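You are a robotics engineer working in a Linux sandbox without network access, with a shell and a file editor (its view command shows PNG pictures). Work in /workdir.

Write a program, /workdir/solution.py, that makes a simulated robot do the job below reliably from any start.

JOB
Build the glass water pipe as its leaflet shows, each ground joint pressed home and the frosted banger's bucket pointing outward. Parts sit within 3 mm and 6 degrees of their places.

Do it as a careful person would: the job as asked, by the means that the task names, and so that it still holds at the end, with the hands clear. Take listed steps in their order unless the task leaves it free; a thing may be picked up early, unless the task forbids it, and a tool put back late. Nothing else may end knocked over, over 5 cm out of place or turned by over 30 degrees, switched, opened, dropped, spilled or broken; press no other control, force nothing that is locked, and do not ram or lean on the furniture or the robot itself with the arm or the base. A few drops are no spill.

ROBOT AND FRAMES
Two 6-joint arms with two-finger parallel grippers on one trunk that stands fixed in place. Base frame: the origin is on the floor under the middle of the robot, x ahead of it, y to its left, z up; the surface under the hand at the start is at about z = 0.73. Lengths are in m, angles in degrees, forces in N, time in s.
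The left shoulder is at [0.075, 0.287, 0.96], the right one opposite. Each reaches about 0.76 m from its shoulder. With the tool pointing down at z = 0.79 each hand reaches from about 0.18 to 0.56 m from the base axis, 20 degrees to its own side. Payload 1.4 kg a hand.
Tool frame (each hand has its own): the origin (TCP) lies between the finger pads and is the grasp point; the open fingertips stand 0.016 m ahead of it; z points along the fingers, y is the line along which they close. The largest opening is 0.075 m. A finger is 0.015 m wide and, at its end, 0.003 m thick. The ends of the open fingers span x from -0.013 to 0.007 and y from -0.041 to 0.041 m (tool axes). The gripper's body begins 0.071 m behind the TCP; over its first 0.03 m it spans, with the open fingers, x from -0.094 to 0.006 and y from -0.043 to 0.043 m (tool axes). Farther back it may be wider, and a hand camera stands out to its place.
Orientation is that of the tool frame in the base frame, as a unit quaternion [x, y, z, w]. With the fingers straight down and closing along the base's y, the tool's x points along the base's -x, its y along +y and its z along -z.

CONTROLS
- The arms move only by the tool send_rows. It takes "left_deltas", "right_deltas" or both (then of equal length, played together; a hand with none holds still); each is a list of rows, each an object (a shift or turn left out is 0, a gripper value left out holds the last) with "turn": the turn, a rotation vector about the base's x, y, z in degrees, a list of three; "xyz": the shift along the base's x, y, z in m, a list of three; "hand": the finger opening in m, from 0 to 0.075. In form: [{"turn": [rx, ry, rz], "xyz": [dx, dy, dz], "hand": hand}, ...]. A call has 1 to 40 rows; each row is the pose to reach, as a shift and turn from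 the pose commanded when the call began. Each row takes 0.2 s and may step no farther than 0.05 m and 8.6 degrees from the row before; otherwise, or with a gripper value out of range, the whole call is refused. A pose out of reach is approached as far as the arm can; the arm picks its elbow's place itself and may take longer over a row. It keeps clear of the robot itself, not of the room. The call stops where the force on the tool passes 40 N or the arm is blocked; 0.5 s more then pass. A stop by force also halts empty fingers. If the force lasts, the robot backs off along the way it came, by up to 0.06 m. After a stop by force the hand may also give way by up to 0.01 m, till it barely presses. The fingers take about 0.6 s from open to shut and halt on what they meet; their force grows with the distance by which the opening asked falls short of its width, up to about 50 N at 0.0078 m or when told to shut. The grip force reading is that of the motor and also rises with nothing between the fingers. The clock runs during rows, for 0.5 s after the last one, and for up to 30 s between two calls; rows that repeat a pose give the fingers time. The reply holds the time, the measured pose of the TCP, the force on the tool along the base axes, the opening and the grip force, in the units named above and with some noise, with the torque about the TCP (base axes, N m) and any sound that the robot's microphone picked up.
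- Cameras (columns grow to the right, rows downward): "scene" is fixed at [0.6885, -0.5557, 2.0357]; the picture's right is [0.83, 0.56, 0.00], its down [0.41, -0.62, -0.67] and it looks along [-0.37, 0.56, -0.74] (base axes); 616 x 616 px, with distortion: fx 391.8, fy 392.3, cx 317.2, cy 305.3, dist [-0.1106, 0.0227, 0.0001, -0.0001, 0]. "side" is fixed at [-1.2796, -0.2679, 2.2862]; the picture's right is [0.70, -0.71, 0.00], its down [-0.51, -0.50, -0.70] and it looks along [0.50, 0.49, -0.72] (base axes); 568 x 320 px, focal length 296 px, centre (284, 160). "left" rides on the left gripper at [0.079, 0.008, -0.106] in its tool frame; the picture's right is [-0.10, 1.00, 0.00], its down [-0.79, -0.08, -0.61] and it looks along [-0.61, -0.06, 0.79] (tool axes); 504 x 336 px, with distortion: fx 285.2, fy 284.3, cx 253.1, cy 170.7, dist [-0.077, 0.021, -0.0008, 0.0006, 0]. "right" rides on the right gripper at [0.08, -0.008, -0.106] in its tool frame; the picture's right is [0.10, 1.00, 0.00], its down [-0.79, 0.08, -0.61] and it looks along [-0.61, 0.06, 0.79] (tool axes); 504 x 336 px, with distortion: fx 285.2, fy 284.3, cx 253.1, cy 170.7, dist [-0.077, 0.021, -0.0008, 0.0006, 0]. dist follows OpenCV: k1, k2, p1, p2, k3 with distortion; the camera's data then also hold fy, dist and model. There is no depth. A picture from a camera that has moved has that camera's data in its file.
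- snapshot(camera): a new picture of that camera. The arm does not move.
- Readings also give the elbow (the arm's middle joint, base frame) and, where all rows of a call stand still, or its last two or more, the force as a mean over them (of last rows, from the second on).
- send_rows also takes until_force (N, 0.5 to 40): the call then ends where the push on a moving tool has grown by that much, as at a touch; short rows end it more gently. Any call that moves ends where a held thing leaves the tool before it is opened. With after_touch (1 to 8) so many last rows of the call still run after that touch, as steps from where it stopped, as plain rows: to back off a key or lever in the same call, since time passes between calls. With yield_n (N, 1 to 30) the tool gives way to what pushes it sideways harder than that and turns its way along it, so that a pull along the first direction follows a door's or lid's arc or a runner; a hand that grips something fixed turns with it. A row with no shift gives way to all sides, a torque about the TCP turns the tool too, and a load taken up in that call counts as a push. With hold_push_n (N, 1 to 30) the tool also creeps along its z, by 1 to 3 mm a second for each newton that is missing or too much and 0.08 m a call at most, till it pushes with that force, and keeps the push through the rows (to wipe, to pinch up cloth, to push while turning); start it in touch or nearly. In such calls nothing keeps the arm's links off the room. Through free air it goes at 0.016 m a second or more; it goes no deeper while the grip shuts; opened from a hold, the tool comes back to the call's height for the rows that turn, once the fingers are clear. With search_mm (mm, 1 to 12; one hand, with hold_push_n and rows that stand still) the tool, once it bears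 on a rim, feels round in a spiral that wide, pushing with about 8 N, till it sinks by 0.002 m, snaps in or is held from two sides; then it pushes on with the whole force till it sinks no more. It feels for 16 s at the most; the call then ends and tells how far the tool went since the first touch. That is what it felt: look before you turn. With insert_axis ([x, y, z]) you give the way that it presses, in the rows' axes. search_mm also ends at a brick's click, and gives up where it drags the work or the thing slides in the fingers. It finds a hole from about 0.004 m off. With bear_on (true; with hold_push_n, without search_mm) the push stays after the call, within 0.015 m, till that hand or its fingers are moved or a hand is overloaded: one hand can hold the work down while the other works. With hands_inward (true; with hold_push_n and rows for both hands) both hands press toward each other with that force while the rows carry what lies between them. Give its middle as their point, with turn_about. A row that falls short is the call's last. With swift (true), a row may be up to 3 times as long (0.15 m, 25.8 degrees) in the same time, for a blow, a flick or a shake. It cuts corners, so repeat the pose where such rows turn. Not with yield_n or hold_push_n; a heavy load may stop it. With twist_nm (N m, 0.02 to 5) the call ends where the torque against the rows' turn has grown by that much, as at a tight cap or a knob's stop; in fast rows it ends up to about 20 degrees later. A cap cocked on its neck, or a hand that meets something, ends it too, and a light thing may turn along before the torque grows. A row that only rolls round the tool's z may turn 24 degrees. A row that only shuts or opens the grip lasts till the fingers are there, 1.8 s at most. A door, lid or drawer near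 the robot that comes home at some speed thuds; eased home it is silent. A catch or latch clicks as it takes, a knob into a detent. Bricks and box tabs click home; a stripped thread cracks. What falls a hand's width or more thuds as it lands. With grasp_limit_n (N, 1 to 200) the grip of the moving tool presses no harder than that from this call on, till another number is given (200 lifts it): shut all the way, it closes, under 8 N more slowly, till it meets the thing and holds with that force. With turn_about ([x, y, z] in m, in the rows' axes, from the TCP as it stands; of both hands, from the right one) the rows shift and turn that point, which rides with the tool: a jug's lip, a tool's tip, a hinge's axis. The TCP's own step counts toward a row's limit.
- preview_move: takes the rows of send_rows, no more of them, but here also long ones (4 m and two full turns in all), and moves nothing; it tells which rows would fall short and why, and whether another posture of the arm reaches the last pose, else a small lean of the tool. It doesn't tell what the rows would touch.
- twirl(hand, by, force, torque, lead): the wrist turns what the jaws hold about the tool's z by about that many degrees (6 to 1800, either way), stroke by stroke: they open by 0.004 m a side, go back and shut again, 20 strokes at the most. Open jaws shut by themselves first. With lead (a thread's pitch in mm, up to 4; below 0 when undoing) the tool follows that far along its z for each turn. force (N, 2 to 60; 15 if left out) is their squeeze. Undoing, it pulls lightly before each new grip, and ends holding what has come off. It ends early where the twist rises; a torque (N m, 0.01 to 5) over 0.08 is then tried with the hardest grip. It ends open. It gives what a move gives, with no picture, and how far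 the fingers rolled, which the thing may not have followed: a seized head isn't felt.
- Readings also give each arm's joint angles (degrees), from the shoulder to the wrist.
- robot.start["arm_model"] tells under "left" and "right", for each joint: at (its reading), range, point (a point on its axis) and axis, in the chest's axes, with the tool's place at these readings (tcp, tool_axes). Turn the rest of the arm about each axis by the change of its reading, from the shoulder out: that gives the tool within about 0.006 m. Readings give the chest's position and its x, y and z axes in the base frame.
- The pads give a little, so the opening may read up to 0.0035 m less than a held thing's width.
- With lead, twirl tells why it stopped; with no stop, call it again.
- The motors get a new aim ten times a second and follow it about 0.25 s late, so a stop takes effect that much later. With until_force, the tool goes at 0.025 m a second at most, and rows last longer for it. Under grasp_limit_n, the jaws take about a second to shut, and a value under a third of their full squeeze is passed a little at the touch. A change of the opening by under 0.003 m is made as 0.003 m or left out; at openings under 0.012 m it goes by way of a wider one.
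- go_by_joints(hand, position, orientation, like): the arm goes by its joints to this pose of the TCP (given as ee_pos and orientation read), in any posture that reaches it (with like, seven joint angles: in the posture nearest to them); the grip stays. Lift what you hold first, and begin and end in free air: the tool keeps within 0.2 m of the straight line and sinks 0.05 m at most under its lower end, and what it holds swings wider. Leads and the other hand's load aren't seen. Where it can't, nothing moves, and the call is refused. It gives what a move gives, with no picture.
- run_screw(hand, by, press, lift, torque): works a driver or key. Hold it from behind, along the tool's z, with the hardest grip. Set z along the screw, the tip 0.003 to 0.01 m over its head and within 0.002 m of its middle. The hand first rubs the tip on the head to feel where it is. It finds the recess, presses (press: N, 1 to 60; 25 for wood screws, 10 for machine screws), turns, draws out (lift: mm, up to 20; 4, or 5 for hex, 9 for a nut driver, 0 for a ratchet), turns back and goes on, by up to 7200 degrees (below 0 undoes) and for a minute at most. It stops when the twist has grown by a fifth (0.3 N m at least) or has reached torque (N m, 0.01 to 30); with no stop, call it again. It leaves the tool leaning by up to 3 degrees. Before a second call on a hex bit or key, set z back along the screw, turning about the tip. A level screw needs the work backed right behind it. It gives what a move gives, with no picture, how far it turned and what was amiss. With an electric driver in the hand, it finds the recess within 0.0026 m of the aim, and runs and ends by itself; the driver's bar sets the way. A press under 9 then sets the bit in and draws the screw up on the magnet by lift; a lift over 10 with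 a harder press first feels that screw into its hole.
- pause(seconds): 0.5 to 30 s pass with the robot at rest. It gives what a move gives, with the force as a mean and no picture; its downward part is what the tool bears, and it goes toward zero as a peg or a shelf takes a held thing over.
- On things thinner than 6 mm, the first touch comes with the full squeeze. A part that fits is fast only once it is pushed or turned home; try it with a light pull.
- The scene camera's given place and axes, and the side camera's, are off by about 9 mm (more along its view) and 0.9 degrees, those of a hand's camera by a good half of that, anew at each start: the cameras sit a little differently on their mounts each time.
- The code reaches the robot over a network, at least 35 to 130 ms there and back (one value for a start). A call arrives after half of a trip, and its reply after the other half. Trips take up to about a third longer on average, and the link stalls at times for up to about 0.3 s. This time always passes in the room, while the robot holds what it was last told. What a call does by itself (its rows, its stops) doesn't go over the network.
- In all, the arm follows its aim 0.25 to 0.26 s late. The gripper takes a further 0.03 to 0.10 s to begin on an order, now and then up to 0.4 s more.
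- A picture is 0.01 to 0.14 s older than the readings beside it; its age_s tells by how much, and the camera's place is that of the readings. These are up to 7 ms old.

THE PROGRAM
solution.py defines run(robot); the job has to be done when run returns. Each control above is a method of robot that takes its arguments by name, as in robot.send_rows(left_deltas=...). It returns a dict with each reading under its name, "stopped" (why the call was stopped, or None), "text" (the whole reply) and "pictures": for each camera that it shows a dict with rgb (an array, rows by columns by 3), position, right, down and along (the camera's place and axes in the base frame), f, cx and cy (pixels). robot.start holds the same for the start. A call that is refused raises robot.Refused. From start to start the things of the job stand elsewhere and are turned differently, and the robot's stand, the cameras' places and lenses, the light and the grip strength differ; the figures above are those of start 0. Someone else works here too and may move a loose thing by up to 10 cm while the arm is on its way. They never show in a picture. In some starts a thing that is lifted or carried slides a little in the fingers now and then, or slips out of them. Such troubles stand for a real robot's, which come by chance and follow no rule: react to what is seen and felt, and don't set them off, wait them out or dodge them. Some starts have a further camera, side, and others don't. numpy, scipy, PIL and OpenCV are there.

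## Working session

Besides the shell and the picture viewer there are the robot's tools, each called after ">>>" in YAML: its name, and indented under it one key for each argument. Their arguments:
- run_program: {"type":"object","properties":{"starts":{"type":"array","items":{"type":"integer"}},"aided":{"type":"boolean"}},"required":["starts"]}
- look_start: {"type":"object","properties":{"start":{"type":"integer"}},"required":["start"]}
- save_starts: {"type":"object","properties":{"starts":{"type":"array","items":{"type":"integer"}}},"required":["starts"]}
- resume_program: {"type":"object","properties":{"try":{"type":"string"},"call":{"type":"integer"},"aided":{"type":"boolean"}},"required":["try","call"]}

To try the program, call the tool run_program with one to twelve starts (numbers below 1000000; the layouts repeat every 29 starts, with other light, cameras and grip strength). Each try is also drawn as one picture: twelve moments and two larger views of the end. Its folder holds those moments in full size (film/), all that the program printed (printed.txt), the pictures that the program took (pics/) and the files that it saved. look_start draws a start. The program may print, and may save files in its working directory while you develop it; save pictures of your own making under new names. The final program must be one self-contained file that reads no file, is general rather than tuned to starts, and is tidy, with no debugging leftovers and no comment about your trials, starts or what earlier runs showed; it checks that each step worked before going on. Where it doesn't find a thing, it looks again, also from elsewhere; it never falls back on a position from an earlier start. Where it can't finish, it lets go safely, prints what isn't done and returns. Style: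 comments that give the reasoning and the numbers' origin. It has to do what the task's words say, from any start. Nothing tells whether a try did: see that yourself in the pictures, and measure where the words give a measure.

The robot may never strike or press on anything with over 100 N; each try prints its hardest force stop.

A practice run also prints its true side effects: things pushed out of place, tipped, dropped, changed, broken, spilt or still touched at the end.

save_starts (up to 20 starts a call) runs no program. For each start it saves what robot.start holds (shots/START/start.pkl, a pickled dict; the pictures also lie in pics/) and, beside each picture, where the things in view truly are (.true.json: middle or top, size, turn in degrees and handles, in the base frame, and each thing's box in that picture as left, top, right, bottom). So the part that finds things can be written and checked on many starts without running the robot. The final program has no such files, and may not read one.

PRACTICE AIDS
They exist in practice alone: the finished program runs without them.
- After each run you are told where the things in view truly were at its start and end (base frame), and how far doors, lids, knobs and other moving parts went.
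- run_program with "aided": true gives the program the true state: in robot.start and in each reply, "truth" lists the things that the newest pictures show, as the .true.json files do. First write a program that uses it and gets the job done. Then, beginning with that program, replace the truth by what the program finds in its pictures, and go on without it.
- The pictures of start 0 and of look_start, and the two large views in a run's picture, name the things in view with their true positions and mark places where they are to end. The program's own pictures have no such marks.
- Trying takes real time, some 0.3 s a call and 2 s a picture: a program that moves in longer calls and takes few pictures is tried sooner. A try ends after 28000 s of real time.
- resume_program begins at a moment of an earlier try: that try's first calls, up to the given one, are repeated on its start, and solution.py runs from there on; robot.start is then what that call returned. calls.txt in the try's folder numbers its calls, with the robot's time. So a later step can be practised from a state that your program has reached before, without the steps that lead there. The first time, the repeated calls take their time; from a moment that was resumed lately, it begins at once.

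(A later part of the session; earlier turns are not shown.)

>>> run_program:
  starts: [7022,7023,7024,7025,7026,7027,7028,7029,7030,7031,7032,7041]

```text
start 7022: the program ran to its end; ended at 940 s after 664 calls; force stops 0; side effects: none; picture: runs/041_start7022/film.png
truly, at the start (base frame, m): honeycomb diffuser middle [0.408, 0.209, 0.757], turned -88.0 degrees; honeycomb diffuser middle [0.418, -0.293, 0.757], turned -102.0 degrees; banger liner middle [0.447, -0.16, 0.752], turned -102.0 degrees; bubble cap middle [0.433, -0.226, 0.771], turned -102.0 degrees; bowl lid middle [0.405, 0.277, 0.764], turned -88.0 degrees; long downstem middle [0.532, 0.214, 0.774], turned -88.0 degrees; reclaim catcher middle [0.568, -0.187, 0.771], turned -102.0 degrees; blue chamber middle [0.539, -0.319, 0.778], turned -102.0 degrees; small ash catcher middle [0.529, 0.282, 0.777], turned -88.0 degrees; frosted banger middle [0.503, -0.197, 0.765], turned -102.0 degrees; short downstem middle [0.491, 0.435, 0.741], turned 162.0 degrees; green chamber middle [0.527, 0.35, 0.778], turned -88.0 degrees; round bowl middle [0.467, 0.279, 0.762], turned -88.0 degrees; straight mouthpiece middle [0.554, -0.253, 0.787], turned -102.0 degrees; first bamboo rack middle [0.467, 0.279, 0.744], turned -88.0 degrees; pipe base middle [0.498, 0.02, 0.772], turned -90.0 degrees
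truly, at the end (base frame, m): banger liner middle [0.499, -0.104, 0.881], turned -101.0 degrees; bubble cap middle [0.499, -0.104, 0.911], turned -87.0 degrees; bowl lid middle [0.499, 0.101, 0.95], turned -114.0 degrees; long downstem middle [0.499, 0.1, 0.793], turned -107.0 degrees; reclaim catcher middle [0.499, -0.06, 0.821], turned -43.0 degrees; blue chamber middle [0.499, 0.02, 0.835], turned -122.0 degrees; small ash catcher middle [0.499, 0.1, 0.852], turned -95.0 degrees; frosted banger middle [0.498, -0.085, 0.861], turned -91.0 degrees; short downstem middle [0.499, 0.1, 0.884], turned -109.0 degrees; green chamber middle [0.499, 0.02, 0.895], turned -127.0 degrees; round bowl middle [0.499, 0.1, 0.92], turned -109.0 degrees; straight mouthpiece middle [0.499, 0.02, 0.964], turned -77.0 degrees; first bamboo rack middle [0.467, 0.279, 0.744], turned -88.0 degrees; second bamboo rack middle [0.493, -0.24, 0.744], turned -102.0 degrees
The pipe is built.

start 7023: the program ran to its end; ended at 1028 s after 675 calls; force stops 0; side effects: none; picture: runs/041_start7023/film.png
truly, at the start (base frame, m): honeycomb diffuser middle [0.431, 0.271, 0.757], turned -90.0 degrees; honeycomb diffuser middle [0.416, -0.272, 0.757], turned -95.0 degrees; banger liner middle [0.428, -0.136, 0.752], turned -95.0 degrees; bubble cap middle [0.422, -0.204, 0.771], turned -95.0 degrees; bowl lid middle [0.43, 0.339, 0.764], turned -90.0 degrees; long downstem middle [0.568, 0.223, 0.74], turned -113.0 degrees; reclaim catcher middle [0.552, -0.147, 0.771], turned -95.0 degrees; blue chamber middle [0.54, -0.282, 0.778], turned -95.0 degrees; small ash catcher middle [0.554, 0.34, 0.777], turned -90.0 degrees; frosted banger middle [0.494, -0.111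, 0.764], turned -67.0 degrees; short downstem middle [0.326, 0.461, 0.741], turned -29.0 degrees; green chamber middle [0.553, 0.408, 0.778], turned -90.0 degrees; round bowl middle [0.492, 0.339, 0.762], turned -90.0 degrees; straight mouthpiece middle [0.546, -0.214, 0.787], turned -95.0 degrees; first bamboo rack middle [0.492, 0.339, 0.744], turned -90.0 degrees; second bamboo rack middle [0.484, -0.209, 0.744], turned -95.0 degrees
truly, at the end (base frame, m): banger liner middle [0.5, -0.054, 0.881], turned -99.0 degrees; bubble cap middle [0.5, -0.054, 0.911], turned -89.0 degrees; bowl lid middle [0.499, 0.15, 0.95], turned -97.0 degrees; long downstem middle [0.499, 0.15, 0.793], turned -174.0 degrees; reclaim catcher middle [0.498, -0.01, 0.821], turned -64.0 degrees; blue chamber middle [0.499, 0.07, 0.835], turned -62.0 degrees; small ash catcher middle [0.499, 0.15, 0.852], turned -114.0 degrees; frosted banger middle [0.499, -0.035, 0.861], turned -90.0 degrees; short downstem middle [0.499, 0.15, 0.884], turned 148.0 degrees; green chamber middle [0.499, 0.07, 0.895], turned -135.0 degrees; round bowl middle [0.499, 0.15, 0.92], turned -110.0 degrees; straight mouthpiece middle [0.499, 0.07, 0.964], turned -68.0 degrees; first bamboo rack middle [0.492, 0.339, 0.744], turned -90.0 degrees; second bamboo rack middle [0.484, -0.209, 0.744], turned -95.0 degrees
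The pipe is built.

start 7024: the program ran to its end; ended at 807 s after 581 calls; force stops 0; side effects: none; picture: runs/041_start7024/film.png
truly, at the start (base frame, m): honeycomb diffuser middle [0.286, 0.221, 0.757], turned -92.0 degrees; honeycomb diffuser middle [0.317, -0.288, 0.757], turned -91.0 degrees; banger liner middle [0.32, -0.152, 0.752], turned -91.0 degrees; bubble cap middle [0.319, -0.22, 0.771], turned -91.0 degrees; bowl lid middle [0.289, 0.289, 0.764], turned -92.0 degrees; long downstem middle [0.41, 0.217, 0.774], turned -92.0 degrees; reclaim catcher middle [0.444, -0.154, 0.771], turned -91.0 degrees; blue chamber middle [0.441, -0.29, 0.778], turned -91.0 degrees; small ash catcher middle [0.353, 0.458, 0.748], turned -128.0 degrees; frosted banger middle [0.382, -0.178, 0.765], turned -91.0 degrees; short downstem middle [0.348, 0.219, 0.766], turned -92.0 degrees; green chamber middle [0.415, 0.353, 0.778], turned -92.0 degrees; round bowl middle [0.351, 0.287, 0.762], turned -92.0 degrees; straight mouthpiece middle [0.443, -0.222, 0.787], turned -91.0 degrees; second bamboo rack middle [0.381, -0.221, 0.744], turned -91.0 degrees; pipe base middle [0.398, 0.02, 0.772], turned -90.0 degrees
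truly, at the end (base frame, m): banger liner middle [0.398, -0.104, 0.881], turned -163.0 degrees; bubble cap middle [0.399, -0.104, 0.911], turned -91.0 degrees; bowl lid middle [0.398, 0.099, 0.95], turned -14.0 degrees; long downstem middle [0.398, 0.1, 0.793], turned -103.0 degrees; reclaim catcher middle [0.398, -0.06, 0.821], turned -47.0 degrees; blue chamber middle [0.398, 0.02, 0.835], turned -43.0 degrees; small ash catcher middle [0.398, 0.1, 0.852], turned -4.0 degrees; frosted banger middle [0.398, -0.085, 0.861], turned -90.0 degrees; short downstem middle [0.398, 0.1, 0.884], turned -106.0 degrees; green chamber middle [0.398, 0.02, 0.895], turned -126.0 degrees; round bowl middle [0.398, 0.1, 0.92], turned -127.0 degrees; straight mouthpiece middle [0.398, 0.02, 0.964], turned -61.0 degrees; first bamboo rack middle [0.35, 0.287, 0.744], turned -92.0 degrees; second bamboo rack middle [0.381, -0.221, 0.744], turned -91.0 degrees; teal t-shirt middle [0.601, -0.532, 0.774], its own corners (two of the hem, then the upper outer ends) [[0.593, -0.438, 0.733], [0.62, -0.542, 0.732], [0.472, -0.451, 0.742], [0.66, -0.463, 0.731]], the middle of its top edge [0.569, -0.642, 0.734], 12% lying open
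The pipe is built.

start 7025: the program ran to its end; ended at 1016 s after 681 calls; force stops 0; side effects: none; picture: runs/041_start7025/film.png
truly, at the start (base frame, m): honeycomb diffuser middle [0.34, 0.21, 0.757], turned -92.0 degrees; honeycomb diffuser middle [0.405, -0.369, 0.757], turned -79.0 degrees; banger liner middle [0.38, -0.235, 0.752], turned -79.0 degrees; bubble cap middle [0.393, -0.302, 0.771], turned -79.0 degrees; bowl lid middle [0.343, 0.278, 0.764], turned -92.0 degrees; long downstem middle [0.383, 0.126, 0.74], turned 76.0 degrees; reclaim catcher middle [0.502, -0.213, 0.771], turned -79.0 degrees; blue chamber middle [0.527, -0.346, 0.778], turned -79.0 degrees; small ash catcher middle [0.467, 0.273, 0.777], turned -92.0 degrees; frosted banger middle [0.446, -0.248, 0.765], turned -79.0 degrees; short downstem middle [0.452, 0.119, 0.74], turned -10.0 degrees; green chamber middle [0.469, 0.341, 0.778], turned -92.0 degrees; round bowl middle [0.405, 0.276, 0.762], turned -92.0 degrees; straight mouthpiece middle [0.514, -0.279, 0.787], turned -79.0 degrees; pipe base middle [0.448, -0.03, 0.772], turned -90.0 degrees; first bamboo rack middle [0.405, 0.276, 0.744], turned -92.0 degrees
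truly, at the end (base frame, m): banger liner middle [0.447, -0.154, 0.881], turned -48.0 degrees; bubble cap middle [0.448, -0.153, 0.911], turned -53.0 degrees; bowl lid middle [0.448, 0.049, 0.95], turned -172.0 degrees; long downstem middle [0.448, 0.05, 0.793], turned -118.0 degrees; reclaim catcher middle [0.448, -0.11, 0.821], turned -52.0 degrees; blue chamber middle [0.448, -0.03, 0.835], turned -64.0 degrees; small ash catcher middle [0.448, 0.05, 0.852], turned -116.0 degrees; frosted banger middle [0.448, -0.135, 0.861], turned -90.0 degrees; short downstem middle [0.448, 0.05, 0.884], turned 161.0 degrees; green chamber middle [0.448, -0.03, 0.895], turned -130.0 degrees; round bowl middle [0.448, 0.05, 0.92], turned -118.0 degrees; straight mouthpiece middle [0.448, -0.03, 0.964], turned -43.0 degrees; first bamboo rack middle [0.404, 0.276, 0.744], turned -92.0 degrees; second bamboo rack middle [0.453, -0.291, 0.744], turned -79.0 degrees
The pipe is built.

start 7026: the program ran to its end; ended at 880 s after 638 calls; force stops 0; side effects: none; picture: runs/041_start7026/film.png
truly, at the start (base frame, m): honeycomb diffuser middle [0.433, 0.263, 0.757], turned -77.0 degrees; honeycomb diffuser middle [0.417, -0.253, 0.757], turned -95.0 degrees; banger liner middle [0.43, -0.118, 0.752], turned -95.0 degrees; bubble cap middle [0.424, -0.186, 0.771], turned -95.0 degrees; bowl lid middle [0.418, 0.329, 0.764], turned -77.0 degrees; long downstem middle [0.554, 0.29, 0.774], turned -77.0 degrees; reclaim catcher middle [0.554, -0.13, 0.771], turned -95.0 degrees; blue chamber middle [0.541, -0.265, 0.778], turned -95.0 degrees; small ash catcher middle [0.539, 0.356, 0.777], turned -77.0 degrees; frosted banger middle [0.49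, -0.148, 0.765], turned -95.0 degrees; short downstem middle [0.493, 0.276, 0.766], turned -77.0 degrees; green chamber middle [0.524, 0.423, 0.778], turned -77.0 degrees; round bowl middle [0.478, 0.343, 0.762], turned -77.0 degrees; straight mouthpiece middle [0.547, -0.198, 0.787], turned -95.0 degrees; first bamboo rack middle [0.478, 0.343, 0.744], turned -77.0 degrees; second bamboo rack middle [0.486, -0.192, 0.744], turned -95.0 degrees
truly, at the end (base frame, m): banger liner middle [0.498, -0.053, 0.881], turned -89.0 degrees; bubble cap middle [0.499, -0.053, 0.911], turned -79.0 degrees; bowl lid middle [0.499, 0.149, 0.95], turned -92.0 degrees; long downstem middle [0.498, 0.15, 0.793], turned -82.0 degrees; reclaim catcher middle [0.498, -0.01, 0.821], turned -50.0 degrees; blue chamber middle [0.498, 0.07, 0.835], turned -46.0 degrees; small ash catcher middle [0.498, 0.15, 0.852], turned -106.0 degrees; frosted banger middle [0.498, -0.035, 0.861], turned -91.0 degrees; short downstem middle [0.498, 0.15, 0.884], turned -88.0 degrees; green chamber middle [0.498, 0.07, 0.895], turned -124.0 degrees; round bowl middle [0.498, 0.15, 0.92], turned -98.0 degrees; straight mouthpiece middle [0.498, 0.07, 0.964], turned -55.0 degrees; first bamboo rack middle [0.478, 0.343, 0.744], turned -77.0 degrees; second bamboo rack middle [0.485, -0.192, 0.744], turned -95.0 degrees
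The pipe is built.

start 7027: the program ran to its end; ended at 792 s after 565 calls; force stops 0; side effects: none; picture: runs/041_start7027/film.png
truly, at the start (base frame, m): honeycomb diffuser middle [0.39, 0.238, 0.757], turned -91.0 degrees; honeycomb diffuser middle [0.367, -0.299, 0.757], turned -91.0 degrees; banger liner middle [0.37, -0.163, 0.752], turned -91.0 degrees; bubble cap middle [0.368, -0.231, 0.771], turned -91.0 degrees; bowl lid middle [0.391, 0.306, 0.764], turned -91.0 degrees; long downstem middle [0.514, 0.235, 0.774], turned -91.0 degrees; reclaim catcher middle [0.494, -0.165, 0.771], turned -91.0 degrees; blue chamber middle [0.491, -0.301, 0.778], turned -91.0 degrees; small ash catcher middle [0.515, 0.303, 0.777], turned -91.0 degrees; frosted banger middle [0.431, -0.189, 0.765], turned -91.0 degrees; short downstem middle [0.452, 0.237, 0.766], turned -91.0 degrees; green chamber middle [0.517, 0.371, 0.778], turned -91.0 degrees; round bowl middle [0.453, 0.305, 0.762], turned -91.0 degrees; straight mouthpiece middle [0.492, -0.233, 0.787], turned -91.0 degrees; second bamboo rack middle [0.43, -0.232, 0.744], turned -91.0 degrees; first bamboo rack middle [0.453, 0.305, 0.744], turned -91.0 degrees
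truly, at the end (base frame, m): banger liner middle [0.448, -0.103, 0.881], turned -95.0 degrees; bubble cap middle [0.448, -0.103, 0.911], turned -75.0 degrees; bowl lid middle [0.449, 0.1, 0.95], turned -121.0 degrees; long downstem middle [0.448, 0.1, 0.793], turned -118.0 degrees; reclaim catcher middle [0.448, -0.06, 0.821], turned -61.0 degrees; blue chamber middle [0.448, 0.02, 0.835], turned -1.0 degrees; small ash catcher middle [0.448, 0.1, 0.852], turned -115.0 degrees; frosted banger middle [0.448, -0.084, 0.861], turned -90.0 degrees; short downstem middle [0.448, 0.1, 0.884], turned -116.0 degrees; green chamber middle [0.448, 0.02, 0.895], turned -139.0 degrees; round bowl middle [0.448, 0.1, 0.92], turned -119.0 degrees; straight mouthpiece middle [0.448, 0.02, 0.964], turned -62.0 degrees; first bamboo rack middle [0.453, 0.305, 0.744], turned -91.0 degrees; second bamboo rack middle [0.43, -0.232, 0.744], turned -91.0 degrees; teal t-shirt middle [0.651, -0.531, 0.774], its own corners (two of the hem, then the upper outer ends) [[0.643, -0.438, 0.733], [0.67, -0.542, 0.732], [0.522, -0.451, 0.742], [0.71, -0.463, 0.731]], the middle of its top edge [0.619, -0.642, 0.734], 12% lying open
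The pipe is built.

start 7028: the program ran to its end; ended at 861 s after 618 calls; force stops 0; side effects: none; picture: runs/041_start7028/film.png
truly, at the start (base frame, m): honeycomb diffuser middle [0.422, 0.194, 0.757], turned -85.0 degrees; honeycomb diffuser middle [0.451, -0.303, 0.757], turned -88.0 degrees; banger liner middle [0.445, -0.167, 0.752], turned -88.0 degrees; bubble cap middle [0.448, -0.235, 0.771], turned -88.0 degrees; bowl lid middle [0.416, 0.261, 0.764], turned -85.0 degrees; long downstem middle [0.546, 0.205, 0.774], turned -85.0 degrees; reclaim catcher middle [0.569, -0.162, 0.771], turned -88.0 degrees; blue chamber middle [0.575, -0.298, 0.778], turned -88.0 degrees; small ash catcher middle [0.539, 0.273, 0.777], turned -85.0 degrees; frosted banger middle [0.508, -0.189, 0.765], turned -88.0 degrees; short downstem middle [0.484, 0.199, 0.766], turned -85.0 degrees; green chamber middle [0.533, 0.341, 0.778], turned -85.0 degrees; round bowl middle [0.477, 0.267, 0.762], turned -85.0 degrees; straight mouthpiece middle [0.572, -0.23, 0.787], turned -88.0 degrees; first bamboo rack middle [0.477, 0.267, 0.744], turned -85.0 degrees; second bamboo rack middle [0.51, -0.233, 0.744], turned -88.0 degrees
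truly, at the end (base frame, m): banger liner middle [0.497, -0.103, 0.881], turned -43.0 degrees; bubble cap middle [0.497, -0.103, 0.911], turned -62.0 degrees; bowl lid middle [0.498, 0.1, 0.95], turned -111.0 degrees; long downstem middle [0.498, 0.1, 0.793], turned -105.0 degrees; reclaim catcher middle [0.498, -0.06, 0.821], turned -35.0 degrees; blue chamber middle [0.498, 0.02, 0.835], turned 35.0 degrees; small ash catcher middle [0.498, 0.1, 0.852], turned -105.0 degrees; frosted banger middle [0.498, -0.084, 0.861], turned -91.0 degrees; short downstem middle [0.498, 0.1, 0.884], turned -96.0 degrees; green chamber middle [0.498, 0.02, 0.895], turned -106.0 degrees; round bowl middle [0.498, 0.1, 0.92], turned -110.0 degrees; straight mouthpiece middle [0.498, 0.02, 0.964], turned -65.0 degrees; first bamboo rack middle [0.477, 0.267, 0.744], turned -85.0 degrees; second bamboo rack middle [0.509, -0.233, 0.744], turned -87.0 degrees
The pipe is built.

start 7029: the program ran to its end; ended at 1274 s after 815 calls; force stops 0; side effects: none; picture: runs/041_start7029/film.png
truly, at the start (base frame, m): honeycomb diffuser middle [0.313, 0.192, 0.757], turned -87.0 degrees; honeycomb diffuser middle [0.342, -0.309, 0.757], turned -88.0 degrees; banger liner middle [0.337, -0.173, 0.752], turned -88.0 degrees; bubble cap middle [0.339, -0.241, 0.771], turned -88.0 degrees; bowl lid middle [0.309, 0.26, 0.764], turned -87.0 degrees; long downstem middle [0.294, 0.367, 0.77], turned 159.0 degrees; reclaim catcher middle [0.46, -0.168, 0.771], turned -88.0 degrees; blue chamber middle [0.466, -0.304, 0.778], turned -88.0 degrees; small ash catcher middle [0.433, 0.267, 0.777], turned -87.0 degrees; frosted banger middle [0.399, -0.195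, 0.765], turned -88.0 degrees; short downstem middle [0.377, 0.44, 0.741], turned 14.0 degrees; green chamber middle [0.429, 0.335, 0.778], turned -87.0 degrees; round bowl middle [0.371, 0.264, 0.762], turned -87.0 degrees; straight mouthpiece middle [0.463, -0.236, 0.787], turned -88.0 degrees; second bamboo rack middle [0.401, -0.238, 0.744], turned -88.0 degrees; pipe base middle [0.398, 0.02, 0.772], turned -90.0 degrees
truly, at the end (base frame, m): banger liner middle [0.398, -0.103, 0.881], turned -36.0 degrees; bubble cap middle [0.398, -0.103, 0.911], turned -64.0 degrees; bowl lid middle [0.399, 0.1, 0.95], turned -65.0 degrees; long downstem middle [0.398, 0.1, 0.793], turned 100.0 degrees; reclaim catcher middle [0.398, -0.06, 0.821], turned -47.0 degrees; blue chamber middle [0.398, 0.02, 0.835], turned -54.0 degrees; small ash catcher middle [0.398, 0.1, 0.852], turned -103.0 degrees; frosted banger middle [0.398, -0.084, 0.861], turned -92.0 degrees; short downstem middle [0.398, 0.1, 0.884], turned -109.0 degrees; green chamber middle [0.398, 0.02, 0.895], turned -142.0 degrees; round bowl middle [0.398, 0.1, 0.92], turned -103.0 degrees; straight mouthpiece middle [0.398, 0.02, 0.964], turned -55.0 degrees; first bamboo rack middle [0.371, 0.264, 0.744], turned -87.0 degrees; second bamboo rack middle [0.401, -0.238, 0.744], turned -88.0 degrees; teal t-shirt middle [0.601, -0.532, 0.774], its own corners (two of the hem, then the upper outer ends) [[0.593, -0.438, 0.733], [0.62, -0.542, 0.732], [0.472, -0.451, 0.742], [0.66, -0.463, 0.731]], the middle of its top edge [0.569, -0.642, 0.734], 12% lying open
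bowl lid: the fingers did not close on it as planned
bowl lid: it is not where it was
The pipe is built.

start 7030: the program ran to its end; ended at 871 s after 644 calls; force stops 0; side effects: none; picture: runs/041_start7030/film.png
truly, at the start (base frame, m): honeycomb diffuser middle [0.351, 0.208, 0.757], turned -89.0 degrees; honeycomb diffuser middle [0.39, -0.372, 0.757], turned -91.0 degrees; banger liner middle [0.392, -0.236, 0.752], turned -91.0 degrees; bubble cap middle [0.391, -0.304, 0.771], turned -91.0 degrees; bowl lid middle [0.349, 0.276, 0.764], turned -89.0 degrees; long downstem middle [0.475, 0.211, 0.774], turned -89.0 degrees; reclaim catcher middle [0.516, -0.237, 0.771], turned -91.0 degrees; blue chamber middle [0.514, -0.373, 0.778], turned -91.0 degrees; small ash catcher middle [0.473, 0.279, 0.777], turned -89.0 degrees; frosted banger middle [0.454, -0.261, 0.765], turned -91.0 degrees; short downstem middle [0.435, 0.131, 0.741], turned 156.0 degrees; green chamber middle [0.472, 0.347, 0.778], turned -89.0 degrees; round bowl middle [0.411, 0.277, 0.762], turned -89.0 degrees; straight mouthpiece middle [0.515, -0.305, 0.787], turned -91.0 degrees; second bamboo rack middle [0.453, -0.305, 0.744], turned -91.0 degrees; pipe base middle [0.448, -0.03, 0.772], turned -90.0 degrees
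truly, at the end (base frame, m): banger liner middle [0.448, -0.154, 0.881], turned -82.0 degrees; bubble cap middle [0.448, -0.154, 0.911], turned -84.0 degrees; bowl lid middle [0.447, 0.05, 0.95], turned -64.0 degrees; long downstem middle [0.448, 0.05, 0.793], turned -113.0 degrees; reclaim catcher middle [0.448, -0.11, 0.821], turned -54.0 degrees; blue chamber middle [0.448, -0.03, 0.835], turned -68.0 degrees; small ash catcher middle [0.448, 0.05, 0.852], turned -122.0 degrees; frosted banger middle [0.448, -0.135, 0.861], turned -91.0 degrees; short downstem middle [0.448, 0.05, 0.884], turned 145.0 degrees; green chamber middle [0.448, -0.03, 0.895], turned -135.0 degrees; round bowl middle [0.448, 0.05, 0.92], turned -119.0 degrees; straight mouthpiece middle [0.448, -0.03, 0.964], turned -57.0 degrees; first bamboo rack middle [0.411, 0.277, 0.744], turned -89.0 degrees; second bamboo rack middle [0.453, -0.305, 0.744], turned -91.0 degrees
The pipe is built.

start 7031: the program ran to its end; ended at 937 s after 658 calls; force stops 0; side effects: none; picture: runs/041_start7031/film.png
truly, at the start (base frame, m): honeycomb diffuser middle [0.383, 0.332, 0.757], turned -76.0 degrees; honeycomb diffuser middle [0.448, -0.242, 0.757], turned -81.0 degrees; banger liner middle [0.426, -0.108, 0.752], turned -81.0 degrees; bubble cap middle [0.437, -0.175, 0.771], turned -81.0 degrees; bowl lid middle [0.366, 0.398, 0.764], turned -76.0 degrees; long downstem middle [0.515, 0.321, 0.77], turned -93.0 degrees; reclaim catcher middle [0.548, -0.088, 0.771], turned -81.0 degrees; blue chamber middle [0.571, -0.222, 0.778], turned -81.0 degrees; small ash catcher middle [0.487, 0.427, 0.777], turned -76.0 degrees; frosted banger middle [0.491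, -0.122, 0.765], turned -81.0 degrees; short downstem middle [0.443, 0.346, 0.766], turned -76.0 degrees; green chamber middle [0.47, 0.493, 0.778], turned -76.0 degrees; round bowl middle [0.426, 0.412, 0.762], turned -76.0 degrees; straight mouthpiece middle [0.56, -0.155, 0.787], turned -81.0 degrees; pipe base middle [0.498, 0.12, 0.772], turned -90.0 degrees; first bamboo rack middle [0.427, 0.412, 0.744], turned -76.0 degrees
truly, at the end (base frame, m): bubble cap middle [0.499, -0.003, 0.911], turned -72.0 degrees; bowl lid middle [0.499, 0.201, 0.95], turned -84.0 degrees; long downstem middle [0.499, 0.2, 0.793], turned -111.0 degrees; reclaim catcher middle [0.499, 0.04, 0.821], turned -50.0 degrees; blue chamber middle [0.499, 0.12, 0.835], turned -50.0 degrees; small ash catcher middle [0.499, 0.2, 0.852], turned -96.0 degrees; frosted banger middle [0.498, 0.016, 0.861], turned -90.0 degrees; short downstem middle [0.499, 0.2, 0.884], turned -109.0 degrees; green chamber middle [0.499, 0.12, 0.895], turned -120.0 degrees; round bowl middle [0.499, 0.2, 0.92], turned -108.0 degrees; straight mouthpiece middle [0.499, 0.12, 0.964], turned -57.0 degrees; first bamboo rack middle [0.426, 0.412, 0.744], turned -76.0 degrees; second bamboo rack middle [0.498, -0.165, 0.744], turned -81.0 degrees
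The pipe is built.

start 7032: the program ran to its end; ended at 878 s after 618 calls; force stops 0; side effects: none; picture: runs/041_start7032/film.png
truly, at the start (base frame, m): honeycomb diffuser middle [0.283, 0.155, 0.757], turned -79.0 degrees; honeycomb diffuser middle [0.32, -0.383, 0.757], turned -91.0 degrees; banger liner middle [0.323, -0.247, 0.752], turned -91.0 degrees; bubble cap middle [0.322, -0.315, 0.771], turned -91.0 degrees; bowl lid middle [0.27, 0.222, 0.764], turned -79.0 degrees; long downstem middle [0.405, 0.179, 0.774], turned -79.0 degrees; reclaim catcher middle [0.519, -0.207, 0.745], turned -60.0 degrees; blue chamber middle [0.444, -0.386, 0.778], turned -91.0 degrees; small ash catcher middle [0.392, 0.245, 0.777], turned -79.0 degrees; frosted banger middle [0.399, -0.219, 0.764], turned -96.0 degrees; short downstem middle [0.344, 0.167, 0.766], turned -79.0 degrees; green chamber middle [0.379, 0.312, 0.778], turned -79.0 degrees; round bowl middle [0.331, 0.234, 0.762], turned -79.0 degrees; straight mouthpiece middle [0.446, -0.318, 0.787], turned -91.0 degrees; pipe base middle [0.398, -0.03, 0.772], turned -90.0 degrees; second bamboo rack middle [0.384, -0.316, 0.744], turned -91.0 degrees
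truly, at the end (base frame, m): banger liner middle [0.4, -0.154, 0.881], turned -85.0 degrees; bubble cap middle [0.4, -0.153, 0.911], turned 11.0 degrees; bowl lid middle [0.399, 0.05, 0.95], turned -98.0 degrees; long downstem middle [0.398, 0.05, 0.793], turned -106.0 degrees; reclaim catcher middle [0.398, -0.11, 0.821], turned 151.0 degrees; blue chamber middle [0.398, -0.03, 0.835], turned -63.0 degrees; small ash catcher middle [0.398, 0.05, 0.852], turned -99.0 degrees; frosted banger middle [0.399, -0.135, 0.861], turned -89.0 degrees; short downstem middle [0.398, 0.05, 0.884], turned -78.0 degrees; green chamber middle [0.398, -0.03, 0.895], turned -125.0 degrees; round bowl middle [0.398, 0.05, 0.92], turned -99.0 degrees; straight mouthpiece middle [0.398, -0.03, 0.964], turned -57.0 degrees; second bamboo rack middle [0.384, -0.316, 0.744], turned -91.0 degrees; first bamboo rack middle [0.331, 0.234, 0.744], turned -79.0 degrees; teal t-shirt middle [0.601, -0.582, 0.774], its own corners (two of the hem, then the upper outer ends) [[0.593, -0.488, 0.733], [0.62, -0.592, 0.732], [0.472, -0.501, 0.742], [0.66, -0.513, 0.731]], the middle of its top edge [0.569, -0.692, 0.734], 12% lying open
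The pipe is built.

start 7041: the program ran to its end; ended at 938 s after 667 calls; force stops 0; side effects: none; picture: runs/041_start7041/film.png
truly, at the start (base frame, m): honeycomb diffuser middle [0.382, 0.188, 0.757], turned -90.0 degrees; honeycomb diffuser middle [0.366, -0.373, 0.757], turned -90.0 degrees; banger liner middle [0.366, -0.237, 0.752], turned -90.0 degrees; bubble cap middle [0.366, -0.305, 0.771], turned -90.0 degrees; bowl lid middle [0.382, 0.256, 0.764], turned -90.0 degrees; long downstem middle [0.506, 0.188, 0.774], turned -90.0 degrees; reclaim catcher middle [0.31, -0.092, 0.745], turned 160.0 degrees; blue chamber middle [0.49, -0.373, 0.778], turned -90.0 degrees; small ash catcher middle [0.506, 0.256, 0.777], turned -90.0 degrees; frosted banger middle [0.428, -0.262, 0.765], turned -90.0 degrees; short downstem middle [0.284, 0.104, 0.741], turned 158.0 degrees; green chamber middle [0.505, 0.324, 0.778], turned -90.0 degrees; round bowl middle [0.268, 0.3, 0.742], turned 168.0 degrees; straight mouthpiece middle [0.49, -0.305, 0.787], turned -90.0 degrees; second bamboo rack middle [0.428, -0.305, 0.744], turned -90.0 degrees; pipe base middle [0.448, -0.03, 0.772], turned -90.0 degrees
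truly, at the end (base frame, m): banger liner middle [0.448, -0.154, 0.881], turned -85.0 degrees; bubble cap middle [0.448, -0.154, 0.911], turned -70.0 degrees; bowl lid middle [0.448, 0.049, 0.95], turned -109.0 degrees; long downstem middle [0.448, 0.05, 0.793], turned -108.0 degrees; reclaim catcher middle [0.448, -0.11, 0.821], turned -106.0 degrees; blue chamber middle [0.448, -0.03, 0.835], turned -67.0 degrees; small ash catcher middle [0.448, 0.05, 0.852], turned -105.0 degrees; frosted banger middle [0.448, -0.135, 0.861], turned -90.0 degrees; short downstem middle [0.448, 0.05, 0.884], turned -126.0 degrees; green chamber middle [0.448, -0.03, 0.895], turned -135.0 degrees; round bowl middle [0.448, 0.05, 0.92], turned 176.0 degrees; straight mouthpiece middle [0.448, -0.03, 0.964], turned -58.0 degrees; second bamboo rack middle [0.428, -0.305, 0.744], turned -90.0 degrees; first bamboo rack middle [0.443, 0.256, 0.744], turned -90.0 degrees
The pipe is built.
```

```bash
cd /workdir; cmp solution.py old/final_e.py && echo same; grep -c . solution.py; grep pause runs/041_*/calls.txt | head -30; ls runs | tail -15
```

```text
same
2420
038_start7021
039_start7012
040_start7012
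041_start7022
041_start7023
041_start7024
041_start7025
041_start7026
041_start7027
041_start7028
041_start7029
041_start7030
041_start7031
041_start7032
041_start7041
```

```bash
cd /workdir; python3 endmont.py 041; for d in runs/041_*; do echo == $d; cat $d/printed.txt | tail -8; done
```

```text
== runs/041_start7022
The pipe is built.
== runs/041_start7023
The pipe is built.
== runs/041_start7024
The pipe is built.
== runs/041_start7025
The pipe is built.
== runs/041_start7026
The pipe is built.
== runs/041_start7027
The pipe is built.
== runs/041_start7028
The pipe is built.
== runs/041_start7029
bowl lid: the fingers did not close on it as planned
bowl lid: it is not where it was
The pipe is built.
== runs/041_start7030
The pipe is built.
== runs/041_start7031
The pipe is built.
== runs/041_start7032
The pipe is built.
== runs/041_start7041
The pipe is built.
```

View /tmp/a.png

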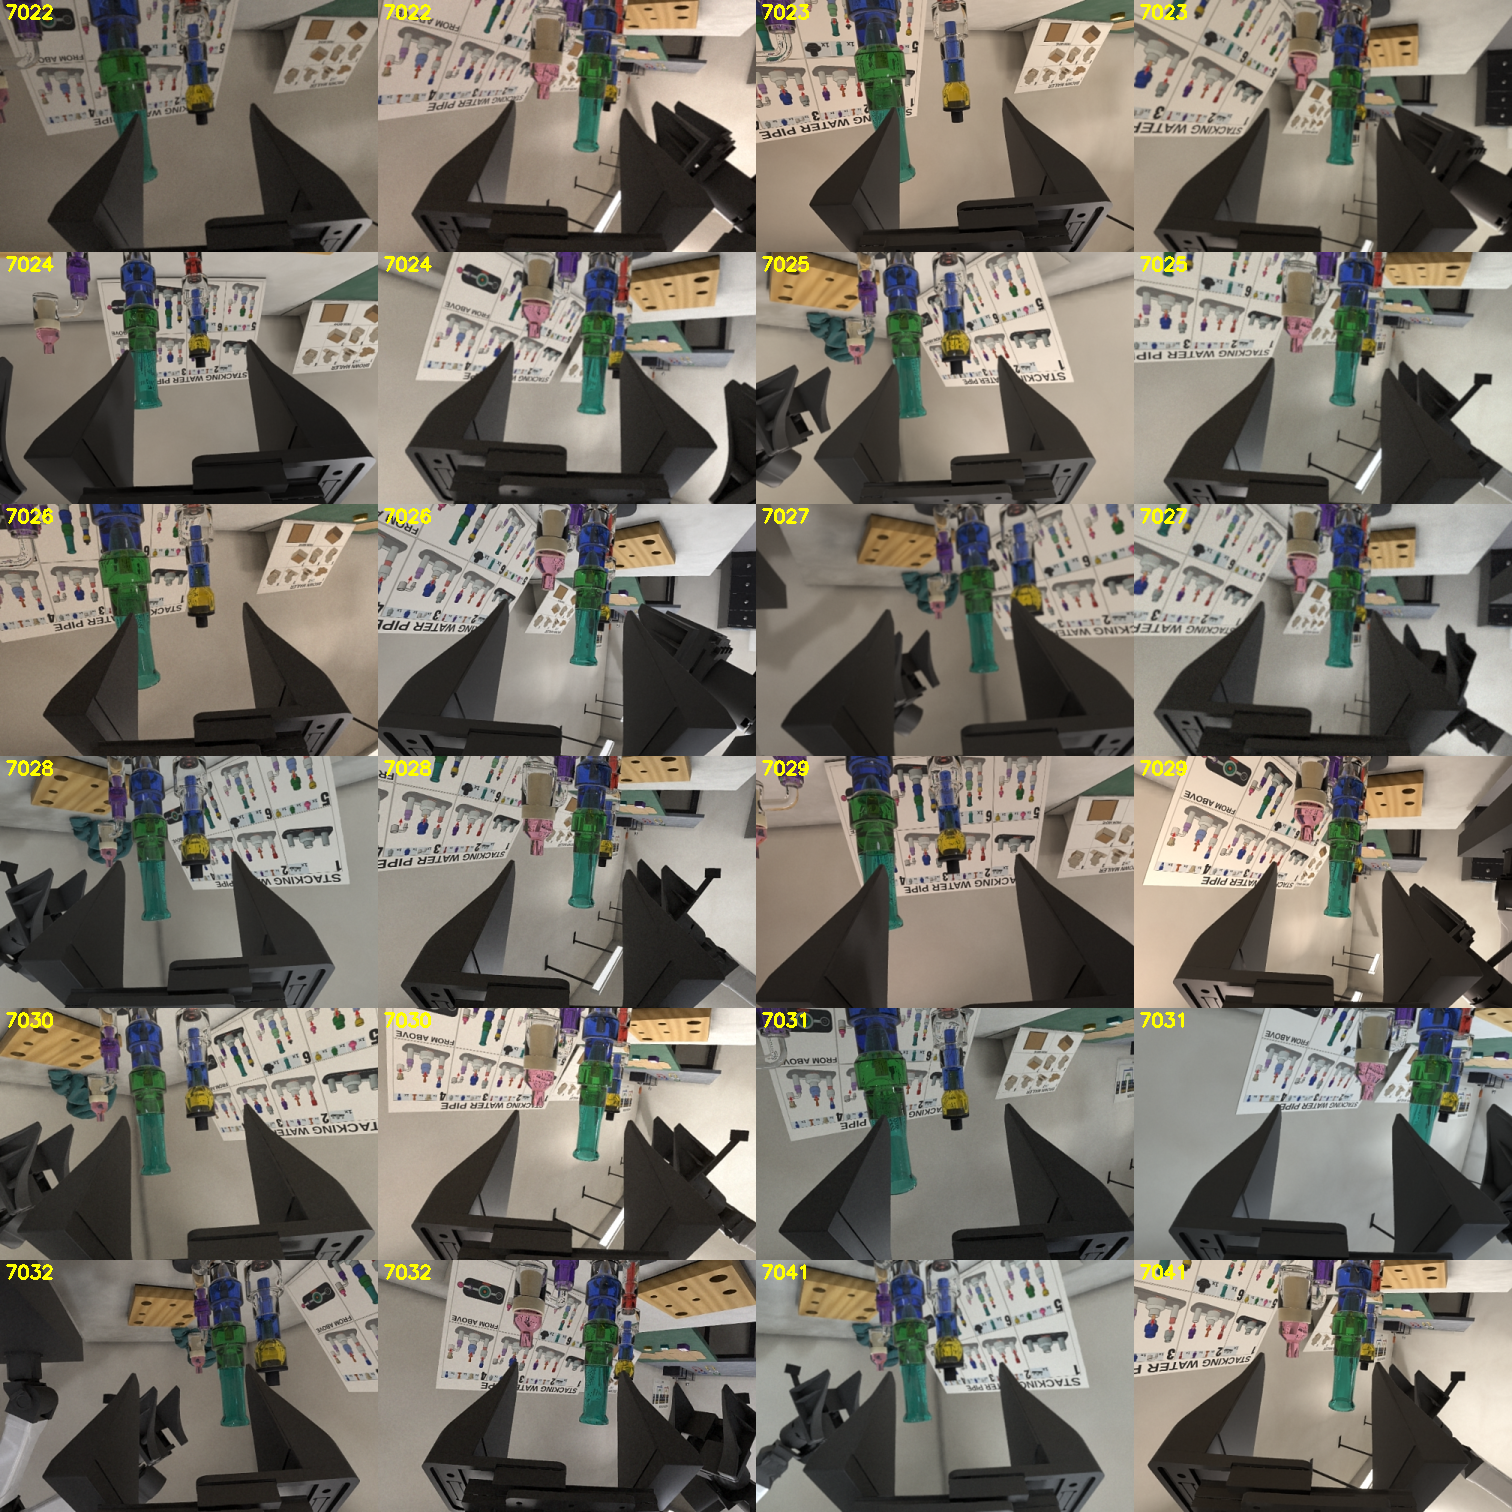

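```bash
cd /workdir; cat around.py; wc -l runs/041_start7029/calls.txt; tail -75 runs/041_start7029/calls.txt | cut -c1-160; ls runs/041_start7029
```

```text
import sys,glob,cv2,numpy as np
# around.py run call before after: pictures taken around a call
d=glob.glob('runs/'+sys.argv[1])[0];call=int(sys.argv[2]);b,a=int(sys.argv[3]),int(sys.argv[4])
snaps=[int(l.split()[0]) for l in open(d+'/calls.txt') if 'snapshot' in l]
fs=[f for f in sorted(glob.glob(d+'/pics/*.png'),key=lambda f:int(f.split('/')[-1].split('_')[0])) if not f.split('/')[-1].startswith('000')]
assert len(fs)==len(snaps),(len(fs),len(snaps))
k=np.searchsorted(snaps,call);step=int(sys.argv[5]) if len(sys.argv)>5 else 1
ims=[]
for f,c in list(zip(fs,snaps))[max(k-b,0):k+a:step]:
    im=cv2.resize(cv2.imread(f),(378,252),interpolation=cv2.INTER_AREA);cv2.putText(im,'call %d %s'%(c,f.split('_')[-1][0]),(5,18),0,.6,(0,255,255),2);ims.append(im)
while len(ims)%4: ims.append(ims[0]*0)
cv2.imwrite(sys.argv[6] if len(sys.argv)>6 else '/tmp/a.png',np.vstack([np.hstack(ims[i:i+4]) for i in range(0,len(ims),4)]))
815 runs/041_start7029/calls.txt
741 1160.1 s snapshot
742 1161.3 s send_rows
743 1162.2 s send_rows
744 1163.1 s send_rows
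745 1165.0 s send_rows
746 1165.1 s snapshot
747 1165.3 s snapshot
748 1167.3 s send_rows
749 1168.8 s send_rows
750 1170.4 s send_rows
751 1171.5 s send_rows
752 1171.7 s snapshot
753 1171.9 s snapshot
754 1174.7 s send_rows
755 1176.4 s send_rows
756 1176.5 s snapshot
757 1176.7 s snapshot
758 1181.4 s send_rows
759 1183.2 s send_rows
760 1186.6 s send_rows
761 1189.5 s send_rows
762 1189.7 s snapshot
763 1189.8 s snapshot
764 1193.8 s send_rows
765 1194.0 s snapshot
766 1198.0 s send_rows
767 1198.1 s snapshot
768 1205.4 s send_rows
769 1205.6 s snapshot
770 1211.5 s send_rows
771 1211.7 s snapshot
772 1216.8 s send_rows
773 1219.7 s send_rows
774 1219.8 s snapshot
775 1221.1 s send_rows
776 1222.0 s send_rows
777 1223.6 s send_rows
778 1223.8 s snapshot
779 1224.9 s send_rows
780 1227.9 s send_rows
781 1229.6 s send_rows
782 1230.7 s send_rows
783 1230.9 s snapshot
784 1234.1 s send_rows
785 1234.2 s snapshot
786 1234.4 s snapshot
787 1235.8 s send_rows
788 1236.7 s send_rows
789 1237.5 s send_rows
790 1237.7 s snapshot
791 1237.9 s snapshot
792 1239.1 s send_rows
793 1240.0 s send_rows
794 1240.8 s send_rows
795 1242.7 s send_rows
796 1244.2 s send_rows
797 1244.4 s snapshot
798 1244.6 s snapshot
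799 1246.3 s send_rows
800 1248.2 s send_rows
801 1249.3 s send_rows
802 1249.5 s snapshot
803 1249.6 s snapshot
804 1251.8 s send_rows
805 1253.5 s send_rows
806 1253.7 s snapshot
807 1253.8 s snapshot
808 1258.4 s send_rows
809 1260.3 s send_rows
810 1262.8 s send_rows
811 1265.7 s send_rows
812 1265.8 s snapshot
813 1266.0 s snapshot
814 1270.8 s send_rows
815 1273.7 s send_rows
calls.txt
film
film.png
pics
printed.txt
solution.py
```

```bash
cd /workdir; python3 around.py 041_start7029 700 40 40 4
```

```text
(no output)
```

View /tmp/a.png

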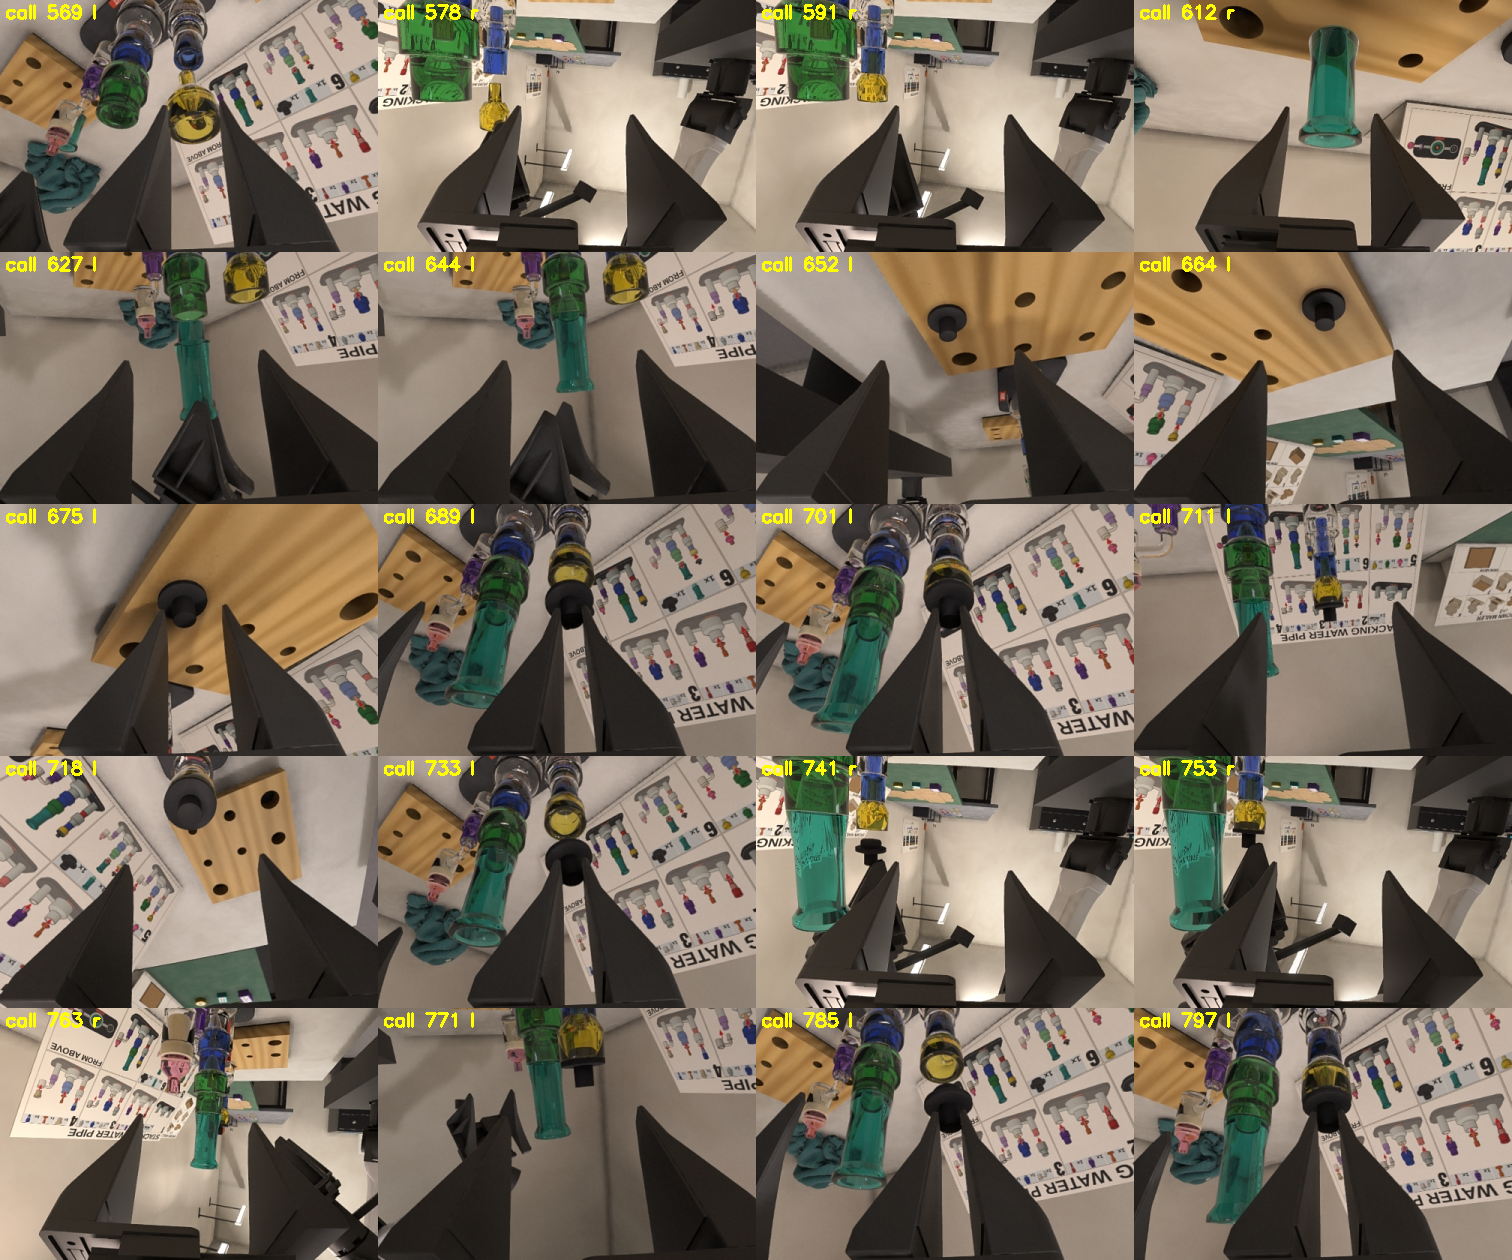

